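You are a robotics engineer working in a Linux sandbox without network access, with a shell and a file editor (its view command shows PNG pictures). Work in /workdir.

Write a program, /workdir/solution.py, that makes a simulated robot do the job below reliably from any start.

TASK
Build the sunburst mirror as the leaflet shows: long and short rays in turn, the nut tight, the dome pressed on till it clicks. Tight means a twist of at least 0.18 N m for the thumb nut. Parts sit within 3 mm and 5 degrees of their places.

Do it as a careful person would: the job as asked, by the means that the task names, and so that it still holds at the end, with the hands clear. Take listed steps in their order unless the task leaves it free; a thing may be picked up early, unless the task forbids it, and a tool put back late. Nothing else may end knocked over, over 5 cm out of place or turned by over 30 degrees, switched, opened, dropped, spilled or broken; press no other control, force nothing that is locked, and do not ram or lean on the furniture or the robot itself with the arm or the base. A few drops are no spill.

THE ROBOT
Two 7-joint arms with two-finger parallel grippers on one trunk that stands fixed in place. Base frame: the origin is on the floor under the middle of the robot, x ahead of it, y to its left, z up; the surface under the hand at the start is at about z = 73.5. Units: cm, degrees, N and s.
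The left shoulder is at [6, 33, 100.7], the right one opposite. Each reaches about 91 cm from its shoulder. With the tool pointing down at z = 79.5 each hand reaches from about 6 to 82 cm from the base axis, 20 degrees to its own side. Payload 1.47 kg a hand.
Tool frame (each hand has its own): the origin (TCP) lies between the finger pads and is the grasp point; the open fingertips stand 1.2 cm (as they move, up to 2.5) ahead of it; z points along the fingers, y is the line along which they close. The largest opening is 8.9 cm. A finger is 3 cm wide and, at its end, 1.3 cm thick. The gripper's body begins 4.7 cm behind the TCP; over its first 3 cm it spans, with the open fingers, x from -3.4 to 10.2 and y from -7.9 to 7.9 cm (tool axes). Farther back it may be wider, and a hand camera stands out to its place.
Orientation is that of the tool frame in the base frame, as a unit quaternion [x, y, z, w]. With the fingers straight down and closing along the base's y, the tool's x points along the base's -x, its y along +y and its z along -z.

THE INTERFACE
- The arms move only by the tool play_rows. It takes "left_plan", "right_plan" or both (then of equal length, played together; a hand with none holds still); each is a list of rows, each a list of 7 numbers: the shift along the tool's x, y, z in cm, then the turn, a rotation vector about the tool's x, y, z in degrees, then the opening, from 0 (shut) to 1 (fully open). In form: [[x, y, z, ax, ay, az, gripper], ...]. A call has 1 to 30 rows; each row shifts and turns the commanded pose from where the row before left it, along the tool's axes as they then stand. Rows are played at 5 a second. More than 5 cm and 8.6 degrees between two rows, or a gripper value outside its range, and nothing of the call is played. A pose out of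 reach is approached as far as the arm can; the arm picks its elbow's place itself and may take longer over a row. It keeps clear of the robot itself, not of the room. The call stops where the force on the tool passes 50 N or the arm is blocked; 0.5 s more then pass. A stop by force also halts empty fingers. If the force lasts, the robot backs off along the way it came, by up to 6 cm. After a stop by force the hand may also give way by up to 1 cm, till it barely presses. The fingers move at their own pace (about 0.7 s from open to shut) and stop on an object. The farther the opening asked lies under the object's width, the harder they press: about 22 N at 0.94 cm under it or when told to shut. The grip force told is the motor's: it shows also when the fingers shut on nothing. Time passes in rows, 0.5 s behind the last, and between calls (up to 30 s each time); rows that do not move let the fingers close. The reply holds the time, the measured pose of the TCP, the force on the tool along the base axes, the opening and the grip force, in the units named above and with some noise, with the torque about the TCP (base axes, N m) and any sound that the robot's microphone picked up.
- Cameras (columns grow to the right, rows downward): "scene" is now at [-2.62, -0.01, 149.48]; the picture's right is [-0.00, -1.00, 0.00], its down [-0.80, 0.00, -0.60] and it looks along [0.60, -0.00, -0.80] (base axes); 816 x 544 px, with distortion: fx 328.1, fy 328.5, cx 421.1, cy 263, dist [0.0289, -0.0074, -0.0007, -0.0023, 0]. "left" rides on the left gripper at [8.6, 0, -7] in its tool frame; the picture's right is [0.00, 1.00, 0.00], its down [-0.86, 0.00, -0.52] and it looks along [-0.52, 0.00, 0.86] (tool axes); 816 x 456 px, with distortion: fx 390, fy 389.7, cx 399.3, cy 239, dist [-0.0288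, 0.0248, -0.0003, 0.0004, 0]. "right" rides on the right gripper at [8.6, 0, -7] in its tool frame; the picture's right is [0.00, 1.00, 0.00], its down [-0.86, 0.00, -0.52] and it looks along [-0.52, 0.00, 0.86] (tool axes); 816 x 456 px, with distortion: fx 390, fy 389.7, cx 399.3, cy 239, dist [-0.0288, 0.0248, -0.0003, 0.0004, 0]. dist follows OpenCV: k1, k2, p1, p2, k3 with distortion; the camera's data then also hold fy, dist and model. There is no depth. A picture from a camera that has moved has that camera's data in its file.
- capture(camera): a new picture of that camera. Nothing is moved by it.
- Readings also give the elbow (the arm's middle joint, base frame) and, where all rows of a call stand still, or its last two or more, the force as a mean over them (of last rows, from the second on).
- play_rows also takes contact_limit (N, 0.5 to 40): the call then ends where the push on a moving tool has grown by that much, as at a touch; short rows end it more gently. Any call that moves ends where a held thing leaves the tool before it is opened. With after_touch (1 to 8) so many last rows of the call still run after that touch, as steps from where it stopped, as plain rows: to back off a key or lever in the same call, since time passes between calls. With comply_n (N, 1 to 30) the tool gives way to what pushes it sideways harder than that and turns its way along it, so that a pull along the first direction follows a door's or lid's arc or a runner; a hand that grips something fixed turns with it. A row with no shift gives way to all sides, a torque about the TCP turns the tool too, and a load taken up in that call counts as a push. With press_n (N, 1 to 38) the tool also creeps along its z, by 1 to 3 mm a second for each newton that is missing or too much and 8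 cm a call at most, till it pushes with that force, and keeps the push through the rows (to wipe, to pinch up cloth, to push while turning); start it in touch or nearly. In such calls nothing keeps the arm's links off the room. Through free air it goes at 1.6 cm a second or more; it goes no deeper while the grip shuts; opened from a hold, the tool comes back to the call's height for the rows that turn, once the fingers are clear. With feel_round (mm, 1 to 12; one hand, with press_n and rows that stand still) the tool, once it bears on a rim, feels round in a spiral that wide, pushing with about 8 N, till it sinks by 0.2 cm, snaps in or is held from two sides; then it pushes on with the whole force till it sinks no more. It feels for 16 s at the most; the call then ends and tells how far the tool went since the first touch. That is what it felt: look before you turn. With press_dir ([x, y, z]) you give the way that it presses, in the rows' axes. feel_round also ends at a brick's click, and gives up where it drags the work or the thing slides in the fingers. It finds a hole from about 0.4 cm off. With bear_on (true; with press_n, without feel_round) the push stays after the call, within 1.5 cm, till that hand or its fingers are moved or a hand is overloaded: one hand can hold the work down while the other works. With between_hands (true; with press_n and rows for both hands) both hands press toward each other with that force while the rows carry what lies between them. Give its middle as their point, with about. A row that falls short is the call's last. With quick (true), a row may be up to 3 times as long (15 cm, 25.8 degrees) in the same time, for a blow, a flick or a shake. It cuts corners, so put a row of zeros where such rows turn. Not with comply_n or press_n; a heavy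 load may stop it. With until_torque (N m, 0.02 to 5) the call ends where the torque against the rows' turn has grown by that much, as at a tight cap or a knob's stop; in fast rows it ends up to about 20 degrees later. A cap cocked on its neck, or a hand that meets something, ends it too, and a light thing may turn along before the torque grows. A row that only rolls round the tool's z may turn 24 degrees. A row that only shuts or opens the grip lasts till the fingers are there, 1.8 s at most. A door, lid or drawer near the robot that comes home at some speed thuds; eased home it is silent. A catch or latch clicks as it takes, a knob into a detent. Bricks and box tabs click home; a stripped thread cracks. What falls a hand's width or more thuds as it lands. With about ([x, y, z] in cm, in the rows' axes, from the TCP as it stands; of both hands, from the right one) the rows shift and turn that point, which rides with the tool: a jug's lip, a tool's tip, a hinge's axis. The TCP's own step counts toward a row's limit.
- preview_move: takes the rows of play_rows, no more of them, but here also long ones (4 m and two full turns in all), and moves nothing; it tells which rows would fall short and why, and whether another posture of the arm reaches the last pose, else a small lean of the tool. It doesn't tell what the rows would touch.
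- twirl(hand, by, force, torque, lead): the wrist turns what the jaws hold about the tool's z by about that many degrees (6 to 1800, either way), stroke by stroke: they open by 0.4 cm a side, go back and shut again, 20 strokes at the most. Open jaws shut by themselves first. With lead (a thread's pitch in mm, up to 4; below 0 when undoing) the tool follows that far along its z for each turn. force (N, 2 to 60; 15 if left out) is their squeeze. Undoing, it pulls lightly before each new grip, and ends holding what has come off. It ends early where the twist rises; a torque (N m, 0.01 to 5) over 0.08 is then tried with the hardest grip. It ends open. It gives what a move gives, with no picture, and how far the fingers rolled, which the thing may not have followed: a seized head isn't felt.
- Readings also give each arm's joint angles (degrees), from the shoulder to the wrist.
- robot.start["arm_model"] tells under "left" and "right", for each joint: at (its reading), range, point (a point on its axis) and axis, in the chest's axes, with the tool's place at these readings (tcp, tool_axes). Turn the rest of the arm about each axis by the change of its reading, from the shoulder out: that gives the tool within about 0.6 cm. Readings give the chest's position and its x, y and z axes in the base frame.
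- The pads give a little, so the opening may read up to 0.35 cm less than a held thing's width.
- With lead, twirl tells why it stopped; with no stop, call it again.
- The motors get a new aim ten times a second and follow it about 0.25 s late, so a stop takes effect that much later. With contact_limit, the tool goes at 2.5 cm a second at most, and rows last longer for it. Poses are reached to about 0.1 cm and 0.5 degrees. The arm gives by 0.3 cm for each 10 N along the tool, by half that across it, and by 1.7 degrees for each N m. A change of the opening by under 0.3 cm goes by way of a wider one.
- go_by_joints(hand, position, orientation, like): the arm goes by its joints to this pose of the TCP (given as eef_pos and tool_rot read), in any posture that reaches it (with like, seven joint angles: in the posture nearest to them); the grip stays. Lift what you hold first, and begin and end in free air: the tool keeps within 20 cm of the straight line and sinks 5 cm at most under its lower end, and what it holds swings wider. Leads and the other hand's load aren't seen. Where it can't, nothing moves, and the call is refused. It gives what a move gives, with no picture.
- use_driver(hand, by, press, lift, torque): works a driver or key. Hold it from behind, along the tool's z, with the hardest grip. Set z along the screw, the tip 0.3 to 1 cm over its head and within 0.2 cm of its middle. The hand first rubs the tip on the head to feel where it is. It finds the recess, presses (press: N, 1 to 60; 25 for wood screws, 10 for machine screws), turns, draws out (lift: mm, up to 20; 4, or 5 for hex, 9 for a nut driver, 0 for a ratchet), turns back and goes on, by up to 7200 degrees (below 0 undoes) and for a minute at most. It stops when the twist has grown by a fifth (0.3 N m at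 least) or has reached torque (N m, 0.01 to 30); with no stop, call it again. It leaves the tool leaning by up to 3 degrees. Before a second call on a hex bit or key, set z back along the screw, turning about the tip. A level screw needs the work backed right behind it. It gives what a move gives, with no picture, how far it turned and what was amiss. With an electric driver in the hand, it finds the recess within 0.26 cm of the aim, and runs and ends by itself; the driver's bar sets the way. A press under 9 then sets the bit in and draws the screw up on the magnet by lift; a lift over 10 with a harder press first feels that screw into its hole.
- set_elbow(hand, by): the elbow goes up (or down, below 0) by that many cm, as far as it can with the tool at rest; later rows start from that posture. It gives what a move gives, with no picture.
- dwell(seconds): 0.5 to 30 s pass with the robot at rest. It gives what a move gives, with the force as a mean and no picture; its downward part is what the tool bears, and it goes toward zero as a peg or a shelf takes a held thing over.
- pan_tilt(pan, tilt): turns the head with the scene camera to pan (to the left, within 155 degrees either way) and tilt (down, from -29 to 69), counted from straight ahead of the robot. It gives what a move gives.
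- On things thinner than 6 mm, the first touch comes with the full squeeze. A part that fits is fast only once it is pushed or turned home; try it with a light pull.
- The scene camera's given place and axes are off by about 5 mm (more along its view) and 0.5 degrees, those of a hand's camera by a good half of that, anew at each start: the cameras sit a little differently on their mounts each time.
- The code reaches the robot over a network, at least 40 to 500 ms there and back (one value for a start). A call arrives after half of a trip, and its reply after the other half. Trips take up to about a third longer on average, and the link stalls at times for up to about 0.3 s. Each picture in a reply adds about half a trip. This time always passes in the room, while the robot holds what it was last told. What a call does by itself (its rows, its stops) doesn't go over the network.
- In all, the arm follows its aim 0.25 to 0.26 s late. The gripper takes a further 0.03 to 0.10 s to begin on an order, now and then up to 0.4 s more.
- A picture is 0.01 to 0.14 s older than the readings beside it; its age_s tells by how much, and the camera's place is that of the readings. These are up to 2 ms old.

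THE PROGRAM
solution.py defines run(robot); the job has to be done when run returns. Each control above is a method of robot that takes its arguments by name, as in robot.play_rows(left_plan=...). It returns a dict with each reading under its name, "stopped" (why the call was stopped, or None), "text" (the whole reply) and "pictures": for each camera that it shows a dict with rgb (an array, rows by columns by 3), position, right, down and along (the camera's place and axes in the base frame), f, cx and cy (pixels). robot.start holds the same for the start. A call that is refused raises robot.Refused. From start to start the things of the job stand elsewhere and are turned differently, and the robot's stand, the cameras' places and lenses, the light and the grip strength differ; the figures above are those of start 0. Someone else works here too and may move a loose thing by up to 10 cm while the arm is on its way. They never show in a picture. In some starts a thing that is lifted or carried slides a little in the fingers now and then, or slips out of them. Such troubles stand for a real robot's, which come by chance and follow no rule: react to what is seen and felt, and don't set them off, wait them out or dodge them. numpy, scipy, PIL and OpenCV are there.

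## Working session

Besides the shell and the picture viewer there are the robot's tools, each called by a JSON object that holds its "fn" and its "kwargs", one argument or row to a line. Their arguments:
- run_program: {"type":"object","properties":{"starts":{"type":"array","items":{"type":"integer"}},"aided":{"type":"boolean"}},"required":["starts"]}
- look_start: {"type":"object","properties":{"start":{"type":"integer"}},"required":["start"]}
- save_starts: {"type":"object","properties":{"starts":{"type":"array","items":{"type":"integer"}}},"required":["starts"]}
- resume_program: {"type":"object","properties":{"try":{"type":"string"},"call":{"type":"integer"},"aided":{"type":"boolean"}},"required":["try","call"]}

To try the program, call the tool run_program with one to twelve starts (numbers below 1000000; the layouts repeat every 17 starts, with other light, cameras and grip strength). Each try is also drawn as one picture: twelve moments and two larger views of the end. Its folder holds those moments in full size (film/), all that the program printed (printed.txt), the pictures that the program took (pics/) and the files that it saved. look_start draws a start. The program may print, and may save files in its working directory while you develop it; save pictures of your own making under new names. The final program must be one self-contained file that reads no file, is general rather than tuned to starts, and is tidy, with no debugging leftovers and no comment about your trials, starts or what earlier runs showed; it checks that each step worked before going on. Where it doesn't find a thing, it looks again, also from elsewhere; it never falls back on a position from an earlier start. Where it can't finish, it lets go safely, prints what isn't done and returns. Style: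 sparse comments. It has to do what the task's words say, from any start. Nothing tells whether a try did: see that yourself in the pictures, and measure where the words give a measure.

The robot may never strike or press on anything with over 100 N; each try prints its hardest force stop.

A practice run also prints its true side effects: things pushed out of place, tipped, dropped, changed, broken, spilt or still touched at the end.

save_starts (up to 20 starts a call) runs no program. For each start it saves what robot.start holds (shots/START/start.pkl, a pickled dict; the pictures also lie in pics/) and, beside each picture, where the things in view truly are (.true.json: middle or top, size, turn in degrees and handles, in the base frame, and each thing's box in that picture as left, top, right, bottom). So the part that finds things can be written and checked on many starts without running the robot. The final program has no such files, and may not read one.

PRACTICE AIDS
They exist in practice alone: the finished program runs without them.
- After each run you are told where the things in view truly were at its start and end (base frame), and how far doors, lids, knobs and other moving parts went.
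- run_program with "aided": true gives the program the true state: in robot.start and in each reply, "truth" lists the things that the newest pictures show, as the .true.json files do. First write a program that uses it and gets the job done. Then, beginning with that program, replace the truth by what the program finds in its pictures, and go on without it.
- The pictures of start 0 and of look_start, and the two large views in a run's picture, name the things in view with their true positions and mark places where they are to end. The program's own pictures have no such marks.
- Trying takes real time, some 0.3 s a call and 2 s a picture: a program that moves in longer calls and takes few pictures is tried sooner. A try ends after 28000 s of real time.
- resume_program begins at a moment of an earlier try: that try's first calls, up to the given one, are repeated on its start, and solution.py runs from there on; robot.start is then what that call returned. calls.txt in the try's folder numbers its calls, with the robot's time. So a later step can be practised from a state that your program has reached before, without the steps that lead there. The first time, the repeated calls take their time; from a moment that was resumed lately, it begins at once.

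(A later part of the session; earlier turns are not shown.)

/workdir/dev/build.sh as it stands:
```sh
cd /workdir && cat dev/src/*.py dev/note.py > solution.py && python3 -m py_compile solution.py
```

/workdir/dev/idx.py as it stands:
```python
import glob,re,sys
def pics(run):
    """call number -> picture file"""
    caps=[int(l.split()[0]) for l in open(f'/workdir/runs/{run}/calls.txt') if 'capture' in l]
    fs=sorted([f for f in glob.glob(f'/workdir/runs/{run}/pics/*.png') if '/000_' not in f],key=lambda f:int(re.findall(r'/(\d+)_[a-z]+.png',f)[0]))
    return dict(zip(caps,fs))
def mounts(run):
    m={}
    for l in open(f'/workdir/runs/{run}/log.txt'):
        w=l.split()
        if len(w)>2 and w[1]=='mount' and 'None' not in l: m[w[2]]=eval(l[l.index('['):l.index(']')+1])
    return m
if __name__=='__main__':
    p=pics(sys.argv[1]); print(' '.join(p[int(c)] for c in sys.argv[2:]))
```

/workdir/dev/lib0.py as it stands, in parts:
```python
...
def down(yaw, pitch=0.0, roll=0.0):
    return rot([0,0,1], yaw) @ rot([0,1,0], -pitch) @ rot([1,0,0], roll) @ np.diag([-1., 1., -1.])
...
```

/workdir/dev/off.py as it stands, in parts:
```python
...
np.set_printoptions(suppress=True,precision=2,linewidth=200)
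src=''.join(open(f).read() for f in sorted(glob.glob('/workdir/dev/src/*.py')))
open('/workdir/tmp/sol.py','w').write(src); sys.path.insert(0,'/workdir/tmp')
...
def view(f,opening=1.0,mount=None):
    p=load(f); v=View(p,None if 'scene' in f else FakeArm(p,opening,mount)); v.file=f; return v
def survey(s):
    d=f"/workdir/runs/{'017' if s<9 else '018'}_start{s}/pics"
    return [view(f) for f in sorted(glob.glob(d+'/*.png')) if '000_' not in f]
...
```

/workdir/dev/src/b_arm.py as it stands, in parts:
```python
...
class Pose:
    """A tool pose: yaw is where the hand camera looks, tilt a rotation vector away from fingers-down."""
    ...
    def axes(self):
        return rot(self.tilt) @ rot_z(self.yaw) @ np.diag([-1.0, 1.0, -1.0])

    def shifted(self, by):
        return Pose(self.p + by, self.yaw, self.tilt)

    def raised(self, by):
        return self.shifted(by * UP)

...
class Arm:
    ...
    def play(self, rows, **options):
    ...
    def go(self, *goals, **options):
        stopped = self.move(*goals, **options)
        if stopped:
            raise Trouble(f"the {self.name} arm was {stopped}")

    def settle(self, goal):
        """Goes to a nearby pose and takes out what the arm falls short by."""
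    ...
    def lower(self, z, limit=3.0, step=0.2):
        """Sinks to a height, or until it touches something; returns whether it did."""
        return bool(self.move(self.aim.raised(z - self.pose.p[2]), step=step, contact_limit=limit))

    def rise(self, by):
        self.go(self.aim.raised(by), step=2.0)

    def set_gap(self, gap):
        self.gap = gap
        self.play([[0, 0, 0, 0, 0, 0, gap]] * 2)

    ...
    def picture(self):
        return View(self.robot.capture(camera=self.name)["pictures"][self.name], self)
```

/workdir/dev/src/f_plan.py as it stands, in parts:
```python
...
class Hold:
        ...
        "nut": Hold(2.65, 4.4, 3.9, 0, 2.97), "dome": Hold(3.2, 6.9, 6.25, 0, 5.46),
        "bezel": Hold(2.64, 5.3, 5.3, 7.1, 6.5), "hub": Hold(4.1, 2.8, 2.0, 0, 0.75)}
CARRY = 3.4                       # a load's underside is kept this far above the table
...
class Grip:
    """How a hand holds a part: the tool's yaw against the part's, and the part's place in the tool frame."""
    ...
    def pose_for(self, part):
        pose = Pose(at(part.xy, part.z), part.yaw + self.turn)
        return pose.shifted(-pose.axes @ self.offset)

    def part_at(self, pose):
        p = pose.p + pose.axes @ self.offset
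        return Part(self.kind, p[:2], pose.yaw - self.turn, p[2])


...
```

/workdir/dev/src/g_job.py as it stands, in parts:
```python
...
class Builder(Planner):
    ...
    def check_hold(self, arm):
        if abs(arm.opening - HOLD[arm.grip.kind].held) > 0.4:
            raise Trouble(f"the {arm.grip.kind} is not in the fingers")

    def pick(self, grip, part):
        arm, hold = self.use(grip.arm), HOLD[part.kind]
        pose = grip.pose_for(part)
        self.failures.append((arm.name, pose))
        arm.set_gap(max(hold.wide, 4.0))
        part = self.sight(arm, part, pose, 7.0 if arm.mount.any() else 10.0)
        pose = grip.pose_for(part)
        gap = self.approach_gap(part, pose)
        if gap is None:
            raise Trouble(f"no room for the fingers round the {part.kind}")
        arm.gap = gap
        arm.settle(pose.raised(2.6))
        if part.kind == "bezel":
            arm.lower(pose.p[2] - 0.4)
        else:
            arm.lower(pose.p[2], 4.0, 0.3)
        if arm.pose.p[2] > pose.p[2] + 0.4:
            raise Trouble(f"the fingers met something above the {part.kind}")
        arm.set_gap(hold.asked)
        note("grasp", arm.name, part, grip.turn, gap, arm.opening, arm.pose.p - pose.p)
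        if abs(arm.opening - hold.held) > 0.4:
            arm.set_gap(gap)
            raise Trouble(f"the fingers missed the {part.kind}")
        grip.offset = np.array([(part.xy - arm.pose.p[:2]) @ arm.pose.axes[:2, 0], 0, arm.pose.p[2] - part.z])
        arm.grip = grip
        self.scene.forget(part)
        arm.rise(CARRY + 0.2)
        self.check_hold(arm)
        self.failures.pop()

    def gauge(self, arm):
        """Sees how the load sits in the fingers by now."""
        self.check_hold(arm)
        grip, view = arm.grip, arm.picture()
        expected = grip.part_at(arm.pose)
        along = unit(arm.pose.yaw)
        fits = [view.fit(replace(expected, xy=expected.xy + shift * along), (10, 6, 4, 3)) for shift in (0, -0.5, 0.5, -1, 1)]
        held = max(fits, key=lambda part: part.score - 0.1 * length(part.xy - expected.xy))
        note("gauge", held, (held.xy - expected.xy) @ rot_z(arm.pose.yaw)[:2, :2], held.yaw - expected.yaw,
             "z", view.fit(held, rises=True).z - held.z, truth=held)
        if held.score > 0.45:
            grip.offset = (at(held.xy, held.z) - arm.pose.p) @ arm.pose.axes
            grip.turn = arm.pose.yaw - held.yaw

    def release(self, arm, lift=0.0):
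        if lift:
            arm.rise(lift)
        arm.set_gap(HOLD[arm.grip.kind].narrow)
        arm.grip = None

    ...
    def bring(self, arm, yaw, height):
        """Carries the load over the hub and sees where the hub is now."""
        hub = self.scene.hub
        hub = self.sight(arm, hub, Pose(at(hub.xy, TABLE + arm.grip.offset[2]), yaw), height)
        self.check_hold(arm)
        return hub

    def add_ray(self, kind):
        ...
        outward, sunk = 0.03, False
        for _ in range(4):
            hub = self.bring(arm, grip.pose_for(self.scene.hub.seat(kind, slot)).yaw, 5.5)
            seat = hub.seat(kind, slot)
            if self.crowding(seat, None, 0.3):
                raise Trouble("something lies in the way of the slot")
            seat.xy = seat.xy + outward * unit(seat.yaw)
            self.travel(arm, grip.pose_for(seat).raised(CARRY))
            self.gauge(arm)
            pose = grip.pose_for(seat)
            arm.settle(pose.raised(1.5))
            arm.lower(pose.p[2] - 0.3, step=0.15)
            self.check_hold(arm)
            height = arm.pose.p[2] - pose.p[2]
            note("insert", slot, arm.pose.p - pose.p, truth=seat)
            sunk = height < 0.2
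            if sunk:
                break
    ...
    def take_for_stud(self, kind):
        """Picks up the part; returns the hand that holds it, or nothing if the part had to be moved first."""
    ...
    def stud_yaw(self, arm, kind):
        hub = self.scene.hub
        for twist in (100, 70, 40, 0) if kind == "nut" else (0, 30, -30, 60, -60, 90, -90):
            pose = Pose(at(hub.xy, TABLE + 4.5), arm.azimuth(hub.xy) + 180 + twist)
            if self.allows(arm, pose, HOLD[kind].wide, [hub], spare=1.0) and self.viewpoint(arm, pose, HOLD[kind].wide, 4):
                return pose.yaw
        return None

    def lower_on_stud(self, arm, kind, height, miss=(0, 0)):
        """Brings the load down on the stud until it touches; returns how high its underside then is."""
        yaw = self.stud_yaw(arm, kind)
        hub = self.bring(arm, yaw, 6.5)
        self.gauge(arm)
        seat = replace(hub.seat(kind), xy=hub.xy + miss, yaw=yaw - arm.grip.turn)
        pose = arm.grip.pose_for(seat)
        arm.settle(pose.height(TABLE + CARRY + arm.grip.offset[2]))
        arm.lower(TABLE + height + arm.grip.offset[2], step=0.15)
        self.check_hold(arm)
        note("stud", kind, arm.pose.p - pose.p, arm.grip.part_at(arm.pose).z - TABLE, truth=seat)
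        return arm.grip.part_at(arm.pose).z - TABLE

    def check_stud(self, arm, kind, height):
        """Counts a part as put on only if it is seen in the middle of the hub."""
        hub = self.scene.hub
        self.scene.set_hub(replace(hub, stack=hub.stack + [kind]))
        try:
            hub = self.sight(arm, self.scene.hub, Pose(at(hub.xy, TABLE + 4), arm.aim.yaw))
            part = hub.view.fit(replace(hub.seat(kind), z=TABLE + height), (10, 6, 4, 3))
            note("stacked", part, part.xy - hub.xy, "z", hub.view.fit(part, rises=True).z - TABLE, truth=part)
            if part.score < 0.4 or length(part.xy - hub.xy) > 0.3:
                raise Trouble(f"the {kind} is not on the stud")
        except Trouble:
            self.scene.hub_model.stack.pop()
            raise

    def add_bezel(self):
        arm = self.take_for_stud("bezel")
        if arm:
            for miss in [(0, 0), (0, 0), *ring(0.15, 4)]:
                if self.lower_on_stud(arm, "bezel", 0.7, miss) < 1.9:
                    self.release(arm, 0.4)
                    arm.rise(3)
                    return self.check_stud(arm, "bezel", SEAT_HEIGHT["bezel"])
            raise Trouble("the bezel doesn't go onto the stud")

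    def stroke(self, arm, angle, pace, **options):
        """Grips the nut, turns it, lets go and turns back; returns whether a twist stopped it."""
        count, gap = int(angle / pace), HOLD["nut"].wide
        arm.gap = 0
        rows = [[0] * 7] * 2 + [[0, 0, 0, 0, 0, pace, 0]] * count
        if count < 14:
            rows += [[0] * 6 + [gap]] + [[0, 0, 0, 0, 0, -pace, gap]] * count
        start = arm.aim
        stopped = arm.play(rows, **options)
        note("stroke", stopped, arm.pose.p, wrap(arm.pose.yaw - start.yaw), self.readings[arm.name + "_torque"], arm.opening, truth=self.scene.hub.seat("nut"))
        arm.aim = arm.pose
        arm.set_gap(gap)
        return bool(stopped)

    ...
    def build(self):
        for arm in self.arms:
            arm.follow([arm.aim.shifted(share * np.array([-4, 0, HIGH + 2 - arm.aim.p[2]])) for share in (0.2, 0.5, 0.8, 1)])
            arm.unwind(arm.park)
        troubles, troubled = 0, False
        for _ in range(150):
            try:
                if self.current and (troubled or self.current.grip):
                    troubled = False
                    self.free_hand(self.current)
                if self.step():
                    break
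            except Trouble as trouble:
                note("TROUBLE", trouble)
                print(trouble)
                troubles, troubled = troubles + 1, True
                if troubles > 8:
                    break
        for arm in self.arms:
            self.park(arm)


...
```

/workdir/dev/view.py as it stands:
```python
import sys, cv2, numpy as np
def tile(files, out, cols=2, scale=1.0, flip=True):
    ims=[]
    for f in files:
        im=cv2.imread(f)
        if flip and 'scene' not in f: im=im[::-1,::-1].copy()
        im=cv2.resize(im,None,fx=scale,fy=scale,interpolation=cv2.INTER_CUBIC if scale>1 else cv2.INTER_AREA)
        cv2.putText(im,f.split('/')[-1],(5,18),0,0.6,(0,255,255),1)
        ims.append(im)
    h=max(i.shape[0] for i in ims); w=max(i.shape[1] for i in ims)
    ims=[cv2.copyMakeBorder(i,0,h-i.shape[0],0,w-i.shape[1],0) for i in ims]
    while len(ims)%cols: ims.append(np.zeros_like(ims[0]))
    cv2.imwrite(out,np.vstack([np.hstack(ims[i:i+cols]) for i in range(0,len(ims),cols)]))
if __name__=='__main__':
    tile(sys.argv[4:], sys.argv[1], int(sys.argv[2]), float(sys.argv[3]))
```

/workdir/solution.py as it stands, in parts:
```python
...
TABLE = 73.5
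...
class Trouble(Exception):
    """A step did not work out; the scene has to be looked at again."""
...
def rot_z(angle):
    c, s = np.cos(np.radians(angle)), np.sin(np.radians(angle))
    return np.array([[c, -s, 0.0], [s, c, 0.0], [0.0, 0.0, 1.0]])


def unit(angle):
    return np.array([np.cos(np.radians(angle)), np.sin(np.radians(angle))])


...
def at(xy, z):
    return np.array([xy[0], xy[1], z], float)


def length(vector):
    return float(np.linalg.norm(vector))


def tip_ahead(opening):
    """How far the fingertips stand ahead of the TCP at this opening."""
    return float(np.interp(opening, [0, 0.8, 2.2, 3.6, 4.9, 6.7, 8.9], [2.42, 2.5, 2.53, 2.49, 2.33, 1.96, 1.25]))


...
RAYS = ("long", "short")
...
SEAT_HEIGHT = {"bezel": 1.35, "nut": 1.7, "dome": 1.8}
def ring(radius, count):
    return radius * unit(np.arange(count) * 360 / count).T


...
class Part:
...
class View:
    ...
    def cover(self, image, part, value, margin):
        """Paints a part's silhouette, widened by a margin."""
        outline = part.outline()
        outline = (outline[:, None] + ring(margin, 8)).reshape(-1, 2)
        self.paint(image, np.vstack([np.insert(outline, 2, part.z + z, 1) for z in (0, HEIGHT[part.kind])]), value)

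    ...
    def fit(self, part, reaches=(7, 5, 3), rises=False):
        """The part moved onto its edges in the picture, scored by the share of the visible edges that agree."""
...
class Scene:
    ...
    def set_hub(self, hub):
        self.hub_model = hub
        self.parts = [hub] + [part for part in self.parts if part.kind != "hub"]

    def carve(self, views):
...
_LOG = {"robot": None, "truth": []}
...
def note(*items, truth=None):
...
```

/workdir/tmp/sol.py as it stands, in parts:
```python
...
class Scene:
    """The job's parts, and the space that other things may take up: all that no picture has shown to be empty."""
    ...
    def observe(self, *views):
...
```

View /workdir/tmp/v.png

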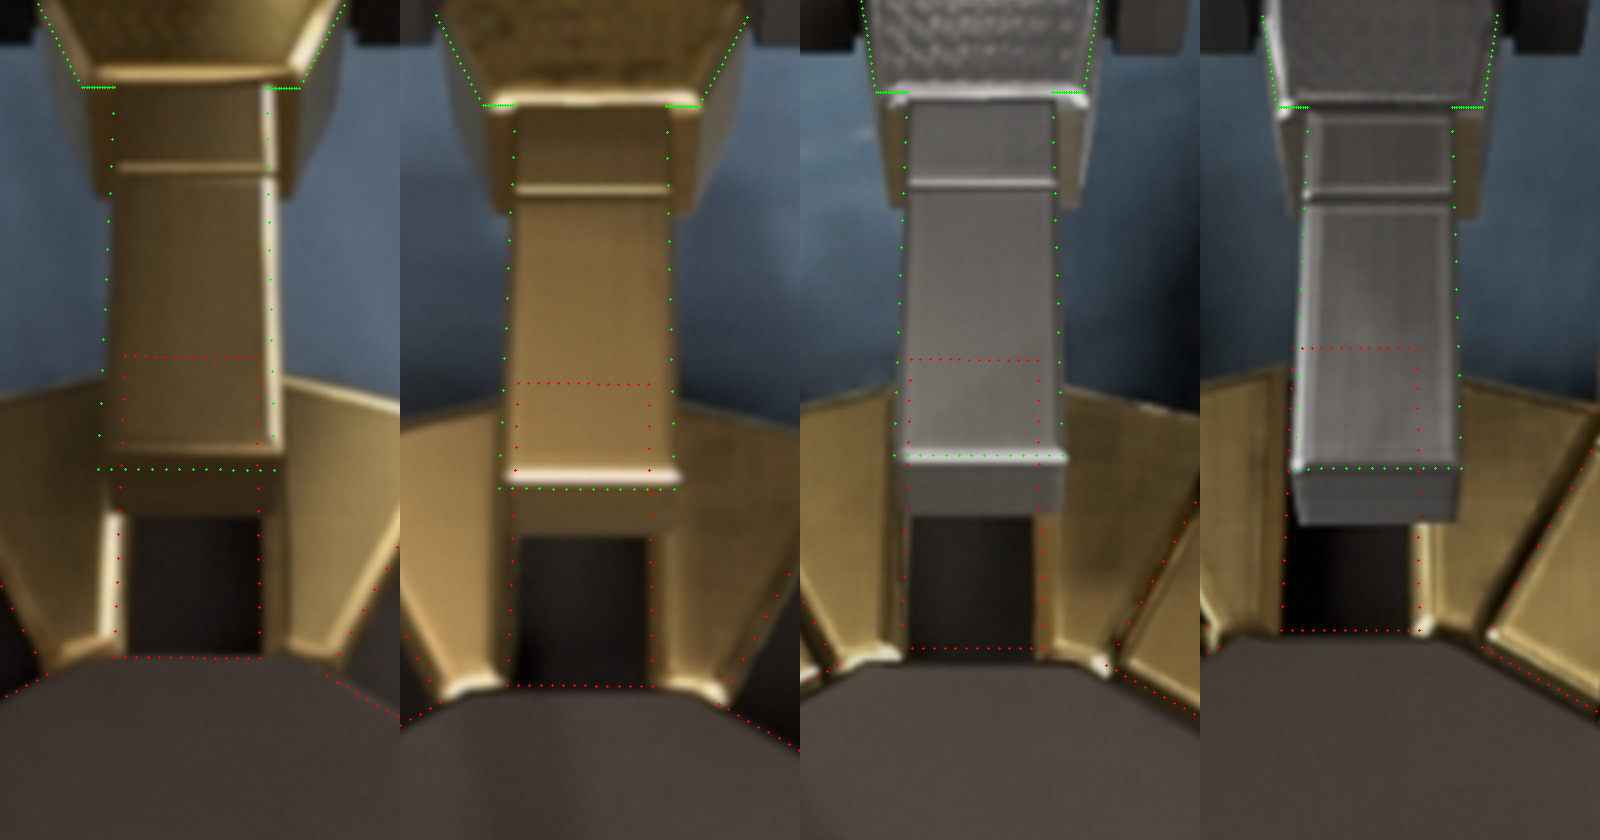

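```bash
cd /workdir; cp -r dev/src dev/src_v1; python3 - <<'E'
import re
def sub(f,a,b,n=1):
    p='/workdir/dev/src/'+f; s=open(p).read(); assert s.count(a)>=1,(f,a); open(p,'w').write(s.replace(a,b,n))
sub('b_arm.py','''    def rise(self, by):''','''    def stir(self, radius, force):
        """Goes once round a small circle while pressing down."""
        points = np.vstack([np.zeros(2), ring(radius, 8), (radius, 0), np.zeros(2)])
        self.play([[*step, 0, 0, 0, 0, self.gap] for step in np.diff(points, axis=0)], press_n=force)
        self.aim = self.pose

    def rise(self, by):''')
sub('f_plan.py','"bezel": Hold(2.64, 5.3, 5.3, 7.1, 6.5)','"bezel": Hold(2.64, 5.3, 5.3, 7.1, 7.1)')
s=open('dev/src/g_job.py').read()
a=s.index('    def gauge(self, arm):'); b=s.index('    def release(')
s=s[:a]+'''    def gauge(self, arm, view):
        """Sees whether the load is still there, and whether it has slid along the fingers."""
        self.check_hold(arm)
        grip, along = arm.grip, unit(arm.pose.yaw)
        expected = grip.part_at(arm.pose)
        held = view.fit(expected)
        slid = max((view.fit(replace(expected, xy=expected.xy + shift * along)) for shift in (-1.2, -0.8, -0.4, 0.4, 0.8, 1.2)),
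                   key=lambda part: part.score)
        note("gauge", held, (held.xy - expected.xy) @ rot_z(arm.pose.yaw)[:2, :2], "slid", slid.score, (slid.xy - expected.xy) @ along,
             "z", view.fit(held, rises=True).z - held.z, truth=expected)
        shift = ((slid if slid.score > held.score + 0.15 else held).xy - expected.xy) @ along
        if abs(shift) > 0.35 and max(held.score, slid.score) > 0.6 and grip.kind != "bezel":
            grip.offset = grip.offset - (shift, 0, 0)
        return held.score

'''+s[b:]
s=s.replace('''        grip.offset = np.array([(part.xy - arm.pose.p[:2]) @ arm.pose.axes[:2, 0], 0, arm.pose.p[2] - part.z])
''','''        ahead = 0 if part.kind == "bezel" else (part.xy - arm.pose.p[:2]) @ arm.pose.axes[:2, 0]
        grip.offset = np.array([ahead, 0, arm.pose.p[2] - part.z])
''')
a=s.index('    def lower_on_stud('); b=s.index('    def check_stud(')
s=s[:a]+'''    def lower_on_stud(self, arm, kind, height):
        """Brings the load down on the stud until it touches; returns how high its underside then is."""
        yaw = self.stud_yaw(arm, kind)
        hub = self.bring(arm, yaw, 6.5)
        seat = replace(hub.seat(kind), yaw=yaw - arm.grip.turn)
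        arm.go(arm.grip.pose_for(seat).height(TABLE + CARRY + 1 + arm.grip.offset[2]))
        self.gauge(arm, arm.picture())
        pose = arm.grip.pose_for(seat)
        arm.settle(pose.height(TABLE + CARRY + arm.grip.offset[2]))
        arm.lower(TABLE + height + arm.grip.offset[2], step=0.15)
        self.check_hold(arm)
        note("stud", kind, arm.pose.p - pose.p, arm.grip.part_at(arm.pose).z - TABLE, truth=seat)
        return arm.grip.part_at(arm.pose).z - TABLE

'''+s[b:]
a=s.index('    def add_bezel('); b=s.index('    def stroke(')
s=s[:a]+'''    def add_bezel(self):
        arm = self.take_for_stud("bezel")
        if arm:
            for _ in range(3):
                height = self.lower_on_stud(arm, "bezel", 0.7)
                for radius in (0.1, 0.2, 0.3):
                    if height > 1.9:
                        arm.stir(radius, 2)
                        height = arm.grip.part_at(arm.pose).z - TABLE
                        note("stir", radius, height, truth=self.scene.hub.seat("bezel"))
                if height < 1.9:
                    arm.lower(TABLE + 0.7 + arm.grip.offset[2], step=0.15)
                    self.release(arm, 0.4)
                    arm.rise(3)
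                    return self.check_stud(arm, "bezel", SEAT_HEIGHT["bezel"])
            raise Trouble("the bezel doesn't go onto the stud")

'''+s[b:]
s=s.replace("self.gauge(arm)\n","self.gauge(arm, arm.picture())\n")
open('dev/src/g_job.py','w').write(s)
E
cat > dev/x1.py <<'E'


def _builder(robot, mounts, slots, stack=(), hub=None):
    class R:
        Refused = robot.Refused
        start = dict(robot.start)
        def __getattr__(self, n): return getattr(robot, n)
    print(sorted(robot.start))
    R.start.setdefault("arm_model", {n: {"point": [np.array([6, 33 * s, 0])]} for n, s in (("left", 1), ("right", -1))})
    if "left_eef_pos" not in R.start: R.start.update(robot.dwell(seconds=0.5))
    b = Builder(R())
    for a in b.arms: a.mount = np.array(mounts[a.name])
    b.scene.hub_model = Part("hub", np.array(hub[:2]), hub[2], slots=dict(slots), stack=list(stack))
    return b

M1 = {"left": [-0.17, -0.02, 0.34, -0.1, 0.11, -0.17], "right": [0.08, -0.14, -0.26, 0.09, 0.28, 0.11]}

def _wiggle(robot):
    b = _builder(robot, M1, {2: "long"}, hub=(53.9, 3.1, 19.0))
    sc, arm = b.scene, b.arms[0]
    sc.set_hub(sc.hub_model); sc.solid[:] = False; sc.bare[:] = True; sc.carve([])
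    arm.gap = 0
    arm.grip = grip = Grip(arm, "long", 0, np.array([-0.0, 0, 2.70]))
    arm.grip.offset[0] = -0.09
    def tr():
        t = [t for t in _LOG["truth"] if t["name"] == "long gold ray"]
        t = min(t, key=lambda t: length(np.array(t["centre"][:2]) - arm.pose.p[:2]))
        return round(t["centre"][2] - 0.7 - arm.pose.p[2] + grip.offset[2], 2)
    for force, limit, miss in [(2, 2, (0, 0)), (2, 2, (0, .1)), (2, 2, (0, -.15)), (2, 2, (0, .2)), (2, 2, (0, -.25)), (2, 2, (-.15, 0)), (2, 2, (-.25, .1)), (2, 2, (.25, 0)),
                               (1.5, 1.2, (0, .2)), (1.5, 1.2, (-.2, -.2)), (1.5, 1.2, (.3, .15)), (3, 1.2, (0, -.25)), (3, 1.2, (-.2, .2)), (3, 1.2, (.3, 0))]:
        arm.go(grip.pose_for(sc.hub.seat("long", 4)).raised(CARRY))
        v = arm.picture(); v.cover(v.open, grip.part_at(arm.pose), 0, 0.3)
        old = sc.hub; sc.set_hub(v.fit(sc.hub, (10, 7, 5, 3)))
        seat = sc.hub.seat("long", 4); R = rot_z(seat.yaw)[:2, :2]
        pose = grip.pose_for(seat)
        arm.settle(pose.shifted(at(R @ miss, 0.9)))
        e0 = (arm.pose.p - pose.p)[:2] @ R
        t = arm.lower(pose.p[2] - 0.3, limit, 0.1)
        note(force, limit, miss, "hubmoved", sc.hub.xy - old.xy, sc.hub.yaw - old.yaw, "e", e0, (arm.pose.p - pose.p)[:2] @ R, t, "H", arm.pose.p[2] - pose.p[2], "rise", tr())
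        for r in (0.12, 0.22, 0.3):
            if arm.pose.p[2] - pose.p[2] > 0.15:
                arm.stir(r, force)
                note("   stir", r, (arm.pose.p - pose.p)[:2] @ R, "H", arm.pose.p[2] - pose.p[2], "rise", tr(), b.readings["stopped"], b.readings["clock"])
        if arm.pose.p[2] - pose.p[2] > 0.15 or tr() > 0.1:
            arm.rise(1.5); arm.settle(pose.raised(0.9)); arm.lower(pose.p[2] - 0.6, 9, 0.15)
            note("   level", arm.pose.p[2] - pose.p[2], tr())
        arm.rise(2)
    for miss in ((0, 0), (0.35, 0), (0, 0.35)):
        arm.go(pose.raised(2)); arm.gap = 0
        arm.settle(pose.shifted(at(R @ miss, 0.9))); arm.lower(pose.p[2] - 0.3, 2, 0.1)
        h = arm.pose.p[2] - pose.p[2]
        arm.set_gap(2.7); arm.rise(2.5); arm.gap = 0
        spot = Pose(at(sc.hub.xy + 4.2 * unit(seat.yaw), TABLE + 1.4 + tip_ahead(0)), pose.yaw)
        arm.go(spot.raised(1.2)); arm.set_gap(0)
        t = arm.lower(spot.p[2] - 0.5, 3, 0.15)
        note("touch", miss, h, t, arm.pose.p - spot.p, truth=seat)
        arm.rise(2); arm.gap = 3.5; arm.go(pose.raised(3)); arm.picture(); arm.go(pose); arm.set_gap(0); arm.rise(1.5)


def _rest(robot):
    b = _builder(robot, M1, {s: RAYS[s % 2] for s in (2, 4, 6, 0, 8, 10, 3, 7, 9, 5, 11, 1)}, hub=(54, 3, 19.0))
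    b.build()


def _run(robot):
    (_wiggle if robot.dwell(seconds=0.5)["clock"] < 600 else _rest)(robot)
E
sed -i 's/if troubles > 8:/if troubles > 3:/' dev/src/g_job.py
sh dev/build.sh; cat dev/x1.py >> solution.py; python3 -m py_compile solution.py; sed -n '116,118p' runs/019_start1/log.txt | cut -c1-100;  grep -n " 118 sight\| 503 sight" runs/019_start1/log.txt; (for i in $(seq 1 120); do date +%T; ps aux --sort=-%cpu | head -4 | awk '{print $3,$6,$11,$12,$13,$14}'; sleep 15; done > tmp/ps.txt 2>&1 &)
```

```text
 503 seat <short 59.50 9.24 49.8 z0.00 s1.00> [-0.01, 0.03] 1.03 | true [0.04, -0.06] z 74.2 yaw 49.
 508 sight <bezel 51.71 44.53 0.0 z0.00 s1.28> | true [-0.11, -0.03] z 74.2 yaw -166.0
 514 grasp left <bezel 51.71 44.53 0.0 z0.00 s1.28> 195 5.30 7.09 [0.0, 0.12, -0.03]
16: 118 sight <hub 53.98 3.07 19.1 z0.00 s1.70> | true [0.02, -0.07] z 74.9 yaw -101.0
115: 503 sight <hub 54.01 2.92 18.8 z0.00 s1.68> | true [0.09, -0.02] z 74.9 yaw -101.0
```

{"fn": "resume_program", "kwargs": {
  "try": "019_start1",
  "call": 119,
  "aided": true
}}

```text
start 1: the program ran to its end; ended at 510 s after 180 calls; force stops 0; side effects: sun ray2 is still touched; picture: runs/020_start1/film.png
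truly, at the start (base frame, cm): slotted mirror hub middle [55.1, 4.8, 74.9], turned -101.0 degrees; long gold ray middle [66.0, 1.9, 74.2], turned 98.0 degrees; short silver ray middle [58.1, -21.5, 74.2], turned 58.0 degrees; long gold ray middle [49.0, 23.5, 74.2], turned -85.0 degrees; short silver ray middle [48.3, -30.4, 74.2], turned 129.0 degrees; long gold ray middle [56.2, 35.1, 74.2], turned -4.0 degrees; short silver ray middle [62.6, -45.0, 74.2], turned 127.0 degrees; long gold ray middle [81.8, 16.2, 74.2], turned 109.0 degrees; short silver ray middle [72.6, 10.6, 74.2], turned 67.0 degrees; long gold ray middle [62.8, 20.1, 74.2], turned -178.0 degrees; short silver ray middle [56.5, -36.1, 74.2], turned 98.0 degrees; long gold ray middle [70.6, 33.1, 74.2], turned 178.0 degrees; short silver ray middle [67.4, -11.9, 74.2], turned -124.0 degrees; round mirror bezel middle [51.6, 44.5, 74.2], turned -166.0 degrees; thumb nut middle [45.7, -43.3, 74.1], turned -23.0 degrees; mirror dome middle [67.1, -29.1, 74.6], turned 20.0 degrees
truly, at the end (base frame, cm): slotted mirror hub middle [54.5, 3.8, 74.9], turned -101.0 degrees; long gold ray middle [66.0, 1.9, 74.2], turned 98.0 degrees; short silver ray middle [58.1, -21.5, 74.2], turned 58.0 degrees; long gold ray middle [48.1, 9.4, 75.9], turned 139.0 degrees; short silver ray middle [48.3, -30.4, 74.2], turned 129.0 degrees; long gold ray middle [56.2, 35.1, 74.2], turned -4.0 degrees; short silver ray middle [62.6, -45.0, 74.2], turned 127.0 degrees; long gold ray middle [56.1, 12.2, 74.2], turned 80.0 degrees; short silver ray middle [56.5, -36.1, 74.2], turned 98.0 degrees; long gold ray middle [70.6, 33.1, 74.2], turned 178.0 degrees; short silver ray middle [67.4, -11.9, 74.2], turned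 -124.0 degrees; round mirror bezel middle [51.6, 44.5, 74.2], turned -166.0 degrees; thumb nut middle [45.7, -43.3, 74.1], turned -23.0 degrees; mirror dome middle [67.1, -29.1, 74.6], turned 20.0 degrees; black mirror tile middle [47.8, -49.8, 74.2], turned 80.0 degrees; silver mirror tile middle [47.8, -58.1, 74.2], turned 86.0 degrees
['arm_model', 'chest axes', 'chest position', 'clock', 'head pan, tilt', "left joints allow a turn about the tool's z of", 'left_eef_pos', 'left_elbow', 'left_finger_force', 'left_ft_force', 'left_joint angles', 'left_opening', 'left_tool_rot', 'left_torque', 'pictures', 'right_eef_pos', 'right_elbow', 'right_finger_force', 'right_ft_force', 'right_joint angles', 'right_opening', 'right_tool_rot', 'right_torque', 'stopped', 'text', 'truth']
```

{"fn": "resume_program", "kwargs": {
  "try": "019_start1",
  "call": 502,
  "aided": true
}}

```text
start 1: the program crashed; ended at 1085 s after 4 calls; force stops 0; side effects: none; picture: runs/021_start1/film.png
truly, at the start (base frame, cm): slotted mirror hub middle [55.1, 4.8, 74.9], turned -101.0 degrees; long gold ray middle [66.0, 1.9, 74.2], turned 98.0 degrees; short silver ray middle [58.1, -21.5, 74.2], turned 58.0 degrees; long gold ray middle [49.0, 23.5, 74.2], turned -85.0 degrees; short silver ray middle [48.3, -30.4, 74.2], turned 129.0 degrees; long gold ray middle [56.2, 35.1, 74.2], turned -4.0 degrees; short silver ray middle [62.6, -45.0, 74.2], turned 127.0 degrees; long gold ray middle [81.8, 16.2, 74.2], turned 109.0 degrees; short silver ray middle [72.6, 10.6, 74.2], turned 67.0 degrees; long gold ray middle [62.8, 20.1, 74.2], turned -178.0 degrees; short silver ray middle [56.5, -36.1, 74.2], turned 98.0 degrees; long gold ray middle [70.6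, 33.1, 74.2], turned 178.0 degrees; short silver ray middle [67.4, -11.9, 74.2], turned -124.0 degrees; round mirror bezel middle [51.6, 44.5, 74.2], turned -166.0 degrees; thumb nut middle [45.7, -43.3, 74.1], turned -23.0 degrees; mirror dome middle [67.1, -29.1, 74.6], turned 20.0 degrees
truly, at the end (base frame, cm): slotted mirror hub middle [54.0, 3.0, 74.9], turned -101.0 degrees; long gold ray middle [45.9, 0.2, 74.2], turned -161.0 degrees; short silver ray middle [56.3, -3.5, 74.2], turned -70.0 degrees; long gold ray middle [47.4, 8.6, 74.2], turned 140.0 degrees; short silver ray middle [49.4, -2.3, 74.2], turned -130.0 degrees; long gold ray middle [62.0, 5.8, 74.2], turned 18.0 degrees; short silver ray middle [60.8, 1.7, 74.2], turned -12.0 degrees; long gold ray middle [83.3, 31.7, 74.2], turned 92.0 degrees; short silver ray middle [51.6, 9.6, 74.2], turned 109.0 degrees; long gold ray middle [55.5, 11.4, 74.2], turned 79.0 degrees; short silver ray middle [47.1, 4.3, 74.2], turned 170.0 degrees; long gold ray middle [52.3, -5.4, 74.2], turned -102.0 degrees; short silver ray middle [66.1, -13.9, 74.2], turned -97.0 degrees; round mirror bezel middle [51.6, 44.5, 74.2], turned -166.0 degrees; thumb nut middle [45.7, -43.3, 74.1], turned -23.0 degrees; mirror dome middle [67.1, -29.1, 74.6], turned 20.0 degrees
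['arm_model', 'chest axes', 'chest position', 'clock', 'head pan, tilt', 'left_eef_pos', 'left_elbow', 'left_finger_force', 'left_ft_force', 'left_joint angles', 'left_mean force', 'left_opening', 'left_tool_rot', 'left_torque', 'pictures', "right joints allow a turn about the tool's z of", 'right_eef_pos', 'right_elbow', 'right_finger_force', 'right_ft_force', 'right_joint angles', 'right_mean force', 'right_opening', 'right_tool_rot', 'right_torque', 'stopped', 'text', 'truth']
Traceback (most recent call last):
  File "solution.py", line 1519, in run
    _run(_Spy(robot))
    ~~~~^^^^^^^^^^^^^
  File "solution.py", line 1589, in _run
    (_wiggle if robot.dwell(seconds=0.5)["clock"] < 600 else _rest)(robot)
    ~~~~~~~~~~~~~~~~~~~~~~~~~~~~~~~~~~~~~~~~~~~~~~~~~~~~~~~~~~~~~~~^^^^^^^
  File "solution.py", line 1585, in _rest
    b.build()
    ~~~~~~~^^
  File "solution.py", line 1444, in build
    arm.follow([arm.aim.shifted(share * np.array([-4, 0, HIGH + 2 - arm.aim.p[2]])) for share in (0.2, 0.5, 0.8, 1)])
    ~~~~~~~~~~^^^^^^^^^^^^^^^^^^^^^^^^^^^^^^^^^^^^^^^^^^^^^^^^^^^^^^^^^^^^^^^^^^^^^^^^^^^^^^^^^^^^^^^^^^^^^^^^^^^^^^^
  File "solution.py", line 180, in follow
    return self.play(rows, **options)
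           ~~~~~~~~~^^^^^^^^^^^^^^^^^
  File "solution.py", line 167, in play
    reply = self.call("play_rows", **{self.name + "_plan": rows[first:first + 30]}, **options)
  File "solution.py", line 139, in call
    reply = getattr(self.robot, control)(**arguments)
  File "solution.py", line 1503, in call
    reply = thing(**arguments)
Refused: row 2 steps farther than a row can; nothing moved
```

```bash
cd /workdir; cut -c1-170 runs/020_start1/log.txt; sed -n '20,32p' tmp/ps.txt
```

```text
   8 2 2 (0, 0) hubmoved [-0.01, -0.12] 0.47 e [0.07, -0.02] [-0.02, 0.1] True H 0.04 rise -0.04
  15 2 2 (0, 0.1) hubmoved [0.01, 0.01] -0.06 e [0.0, 0.11] [-0.01, 0.12] True H 0.04 rise -0.04
  22 2 2 (0, -0.15) hubmoved [0.0, 0.04] 0.47 e [0.03, -0.15] [-0.08, -0.09] True H 0.72 rise -0.02
  23    stir 0.12 [0.04, -0.09] H 0.08 rise 0.02 None 305.40
  31 2 2 (0, 0.2) hubmoved [0.03, 0.08] -0.53 e [-0.01, 0.19] [-0.13, 0.11] True H 0.56 rise -0.06
  32    stir 0.12 [-0.14, 0.14] H 0.03 rise -0.03 None 316.60
  40 2 2 (0, -0.25) hubmoved [-0.01, -0.13] 0.65 e [0.01, -0.22] [-0.15, -0.32] True H 0.81 rise -0.01
  41    stir 0.12 [-0.06, -0.3] H 0.58 rise 0.02 None 327.00
  42    stir 0.22 [-0.1, -0.33] H 0.05 rise -0.05 None 329.70
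  50 2 2 (-0.15, 0) hubmoved [0.2, 0.22] -0.17 e [-0.19, 0.05] [-0.26, 0.07] True H 0.82 rise -0.02
  51    stir 0.12 [-0.22, 0.05] H 0.15 rise -0.05 None 340.00
  59 2 2 (-0.25, 0.1) hubmoved [0.23, -0.07] 0.75 e [-0.06, 0.06] [-0.01, 0.04] True H 0.03 rise -0.03
  67 2 2 (0.25, 0) hubmoved [0.04, -0.0] 0.44 e [0.23, -0.03] [0.17, 0.0] True H 0.19 rise 0.01
  68    stir 0.12 [0.2, -0.02] H 0.03 rise -0.03 None 359.50
  76 1.50 1.20 (0, 0.2) hubmoved [-0.18, 0.16] -0.90 e [-0.12, 0.27] [-0.09, 0.19] True H 0.69 rise 0.01
  77    stir 0.12 [-0.1, 0.23] H 0.28 rise 0.02 None 370.10
  78    stir 0.22 [-0.14, 0.2] H 0.03 rise -0.03 None 372.80
  86 1.50 1.20 (-0.2, -0.2) hubmoved [-0.04, -0.16] 0.73 e [-0.05, -0.31] [-0.06, -0.29] True H 0.59 rise 0.01
  87    stir 0.12 [-0.06, -0.32] H 0.14 rise -0.04 None 383.30
  95 1.50 1.20 (0.3, 0.15) hubmoved [0.23, 0.27] -0.86 e [0.34, 0.1] [0.33, 0.02] True H 0.41 rise -0.01
  96    stir 0.12 [0.32, 0.02] H 0.25 rise -0.05 None 394.40
  97    stir 0.22 [0.24, 0.04] H 0.03 rise -0.03 None 397.00
 105 3 1.20 (0, -0.25) hubmoved [-0.26, 0.18] -0.58 e [0.06, -0.27] [0.08, -0.28] True H 0.76 rise 0.04
 106    stir 0.12 [0.05, -0.32] H 0.75 rise -0.05 None 407.60
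 107    stir 0.22 [0.02, -0.38] H 0.35 rise -0.05 None 410.20
 108    stir 0.30 [-0.03, -0.37] H 0.01 rise -0.01 None 412.80
 116 3 1.20 (-0.2, 0.2) hubmoved [0.16, 0.31] -0.35 e [-0.17, 0.07] [-0.17, 0.07] True H 0.69 rise 0.01
 117    stir 0.12 [-0.25, 0.14] H 0.06 rise -0.06 None 423.30
 122 3 1.20 (0.3, 0) hubmoved [0.12, -0.15] 0.35 e [0.31, -0.03] [0.35, -0.09] True H 0.60 rise -0.00
 123    stir 0.12 [0.31, -0.11] H 0.39 rise 0.01 None 432.00
 124    stir 0.22 [0.38, -0.04] H 0.36 rise 0.04 None 434.60
 125    stir 0.30 [0.31, -0.11] H 0.40 rise -0.00 None 437.20
 131    level 0.01 -0.01
 143 touch (0, 0) 0.57 True [-0.08, -0.06, 0.01] | true [0.03, 0.04] z 74.2 yaw 140.0
 157 touch (0.35, 0) 0.26 True [-0.02, -0.0, 0.4] | true [-0.17, 0.24] z 74.6 yaw 139.0
 174 touch (0, 0.35) 0.46 True [-0.06, -0.05, 0.83] | true [-0.37, -0.16] z 75.0 yaw 139.0
0.4 13296 /process_api --firecracker-init --addr 0.0.0.0:2024
10:13:12
%CPU RSS COMMAND   
0.4 13296 /process_api --firecracker-init --addr 0.0.0.0:2024
10:13:27
%CPU RSS COMMAND   
0.4 13296 /process_api --firecracker-init --addr 0.0.0.0:2024
10:13:42
%CPU RSS COMMAND   
```

```bash
cd /workdir/dev; grep -n "FIX" lib0.py vis0.py e7.py | head -3; cat > t_bz.py <<'E'
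from off import *
from idx import pics,mounts
import cProfile,pstats
for f in ['011_start0/pics/103','011_start0/pics/106','011_start0/pics/109','011_start0/pics/112','011_start0/pics/115','011_start0/pics/118','010_start0/pics/102','010_start0/pics/107','010_start0/pics/121','010_start0/pics/126']:
    v=view(f'../runs/{f}_left.png',7.1); p=v.arm.pose.p
    print(f[-3:],p,[ (round(h.score,2),round(h.z-p[2],2)) for h in [v.fit(Part('bezel',p[:2],0,p[2]-d),rises=True) for d in (2.64,2.4,6.2)]])
P=pics('019_start1'); m=mounts('019_start1')
v=view(P[112],4.0,np.array(m['left'])); sc=Scene(Part('hub',np.array([54,3.]),19.,slots={2:'long'}))
S=survey(1)
pr=cProfile.Profile(); pr.enable(); sc.observe(*S); pr.disable(); pstats.Stats(pr).sort_stats('cumtime').print_stats(14)
pr=cProfile.Profile(); pr.enable(); sc.observe(v); pr.disable(); pstats.Stats(pr).sort_stats('cumtime').print_stats(14)
E
python3 t_bz.py | grep -v "^$" | cut -c1-130 | sed 's#/workdir/tmp/##'
```

```text
vis0.py:2:FIX={'left':np.array([0.0,-0.26,-0.06,0.1,-0.1,-0.23]),'right':np.array([-0.065,0.16,-0.68,0.1,0,-0.45])}
e7.py:28:        v=View(b.snap(L,'lifted'),FIX[L]); p,R=b.pose(L); y=yaw_of(R)
e7.py:32:    x,q=fitc(View(b.snap(L,'bez'),FIX[L]),BEZ,H,74.85); print('bez',x,q)
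103 [54.96  2.31 79.08] [(0.26, np.float64(-2.38)), (0.51, np.float64(-2.31)), (0.24, np.float64(-6.55))]
106 [54.84  2.28 78.57] [(0.33, np.float64(-2.46)), (0.37, np.float64(-2.47)), (0.35, np.float64(-5.95))]
109 [54.79  2.35 79.15] [(0.35, np.float64(-2.49)), (0.35, np.float64(-2.54)), (0.23, np.float64(-5.97))]
112 [54.76  2.37 78.53] [(0.34, np.float64(-2.56)), (0.38, np.float64(-2.48)), (0.35, np.float64(-5.66))]
115 [54.97  2.13 79.17] [(0.35, np.float64(-2.39)), (0.4, np.float64(-2.4)), (0.35, np.float64(-6.27))]
118 [54.93  2.23 77.09] [(0.21, np.float64(-2.45)), (0.25, np.float64(-2.5)), (0.23, np.float64(-6.33))]
102 [70.43 40.8  77.08] [(0.49, np.float64(-2.81)), (0.57, np.float64(-2.46)), (0.14, np.float64(-6.74))]
107 [70.36 40.77 76.74] [(0.48, np.float64(-2.79)), (0.49, np.float64(-2.79)), (0.12, np.float64(-6.39))]
121 [70.5  40.94 77.1 ] [(0.52, np.float64(-2.58)), (0.54, np.float64(-2.58)), (0.14, np.float64(-6.47))]
126 [70.63 41.   77.04] [(0.58, np.float64(-2.57)), (0.6, np.float64(-2.57)), (0.16, np.float64(-6.35))]
         2087832 function calls (2085587 primitive calls) in 29.462 seconds
   Ordered by: cumulative time
   List reduced from 386 to 14 due to restriction <14>
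   ncalls  tottime  percall  cumtime  percall filename:lineno(function)
        1    0.000    0.000   29.462   29.462 sol.py:646(observe)
       16    0.121    0.008   26.996    1.687 sol.py:507(detect)
       48    0.864    0.018   20.790    0.433 sol.py:491(search)
 1014/323    0.002    0.000   15.214    0.047 {built-in method builtins.sorted}
       31    0.000    0.000   15.214    0.491 sol.py:656(<genexpr>)
        8    0.000    0.000   11.783    1.473 sol.py:636(find_hub)
     1800    7.587    0.004    7.587    0.004 {built-in method scipy.fft._pocketfft.pypocketfft.r2c}
     1752    0.433    0.000    5.286    0.003 sol.py:527(stencil)
       94    0.001    0.000    4.284    0.046 sol.py:463(refine)
         218138 function calls (217845 primitive calls) in 1.329 seconds
   Ordered by: cumulative time
   List reduced from 378 to 14 due to restriction <14>
   ncalls  tottime  percall  cumtime  percall filename:lineno(function)
        1    0.000    0.000    1.329    1.329 sol.py:646(observe)
   133/52    0.000    0.000    1.003    0.019 {built-in method builtins.sorted}
        2    0.000    0.000    1.002    0.501 sol.py:656(<genexpr>)
        1    0.000    0.000    1.002    1.002 sol.py:507(detect)
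        4    0.000    0.000    0.512    0.128 sol.py:463(refine)
        7    0.001    0.000    0.512    0.073 sol.py:444(fit)
        5    0.025    0.005    0.458    0.092 sol.py:491(search)
        1    0.050    0.050    0.318    0.318 sol.py:667(carve)
     1240    0.168    0.000    0.263    0.000 sol.py:389(project)
```

```bash
cd /workdir; python3 dev/view.py tmp/v.png 2 0.9 runs/011_start0/pics/103_left.png runs/011_start0/pics/106_left.png $(python3 dev/idx.py 019_start1 508) runs/011_start0/pics/139_left.png
```

```text
(no output)
```

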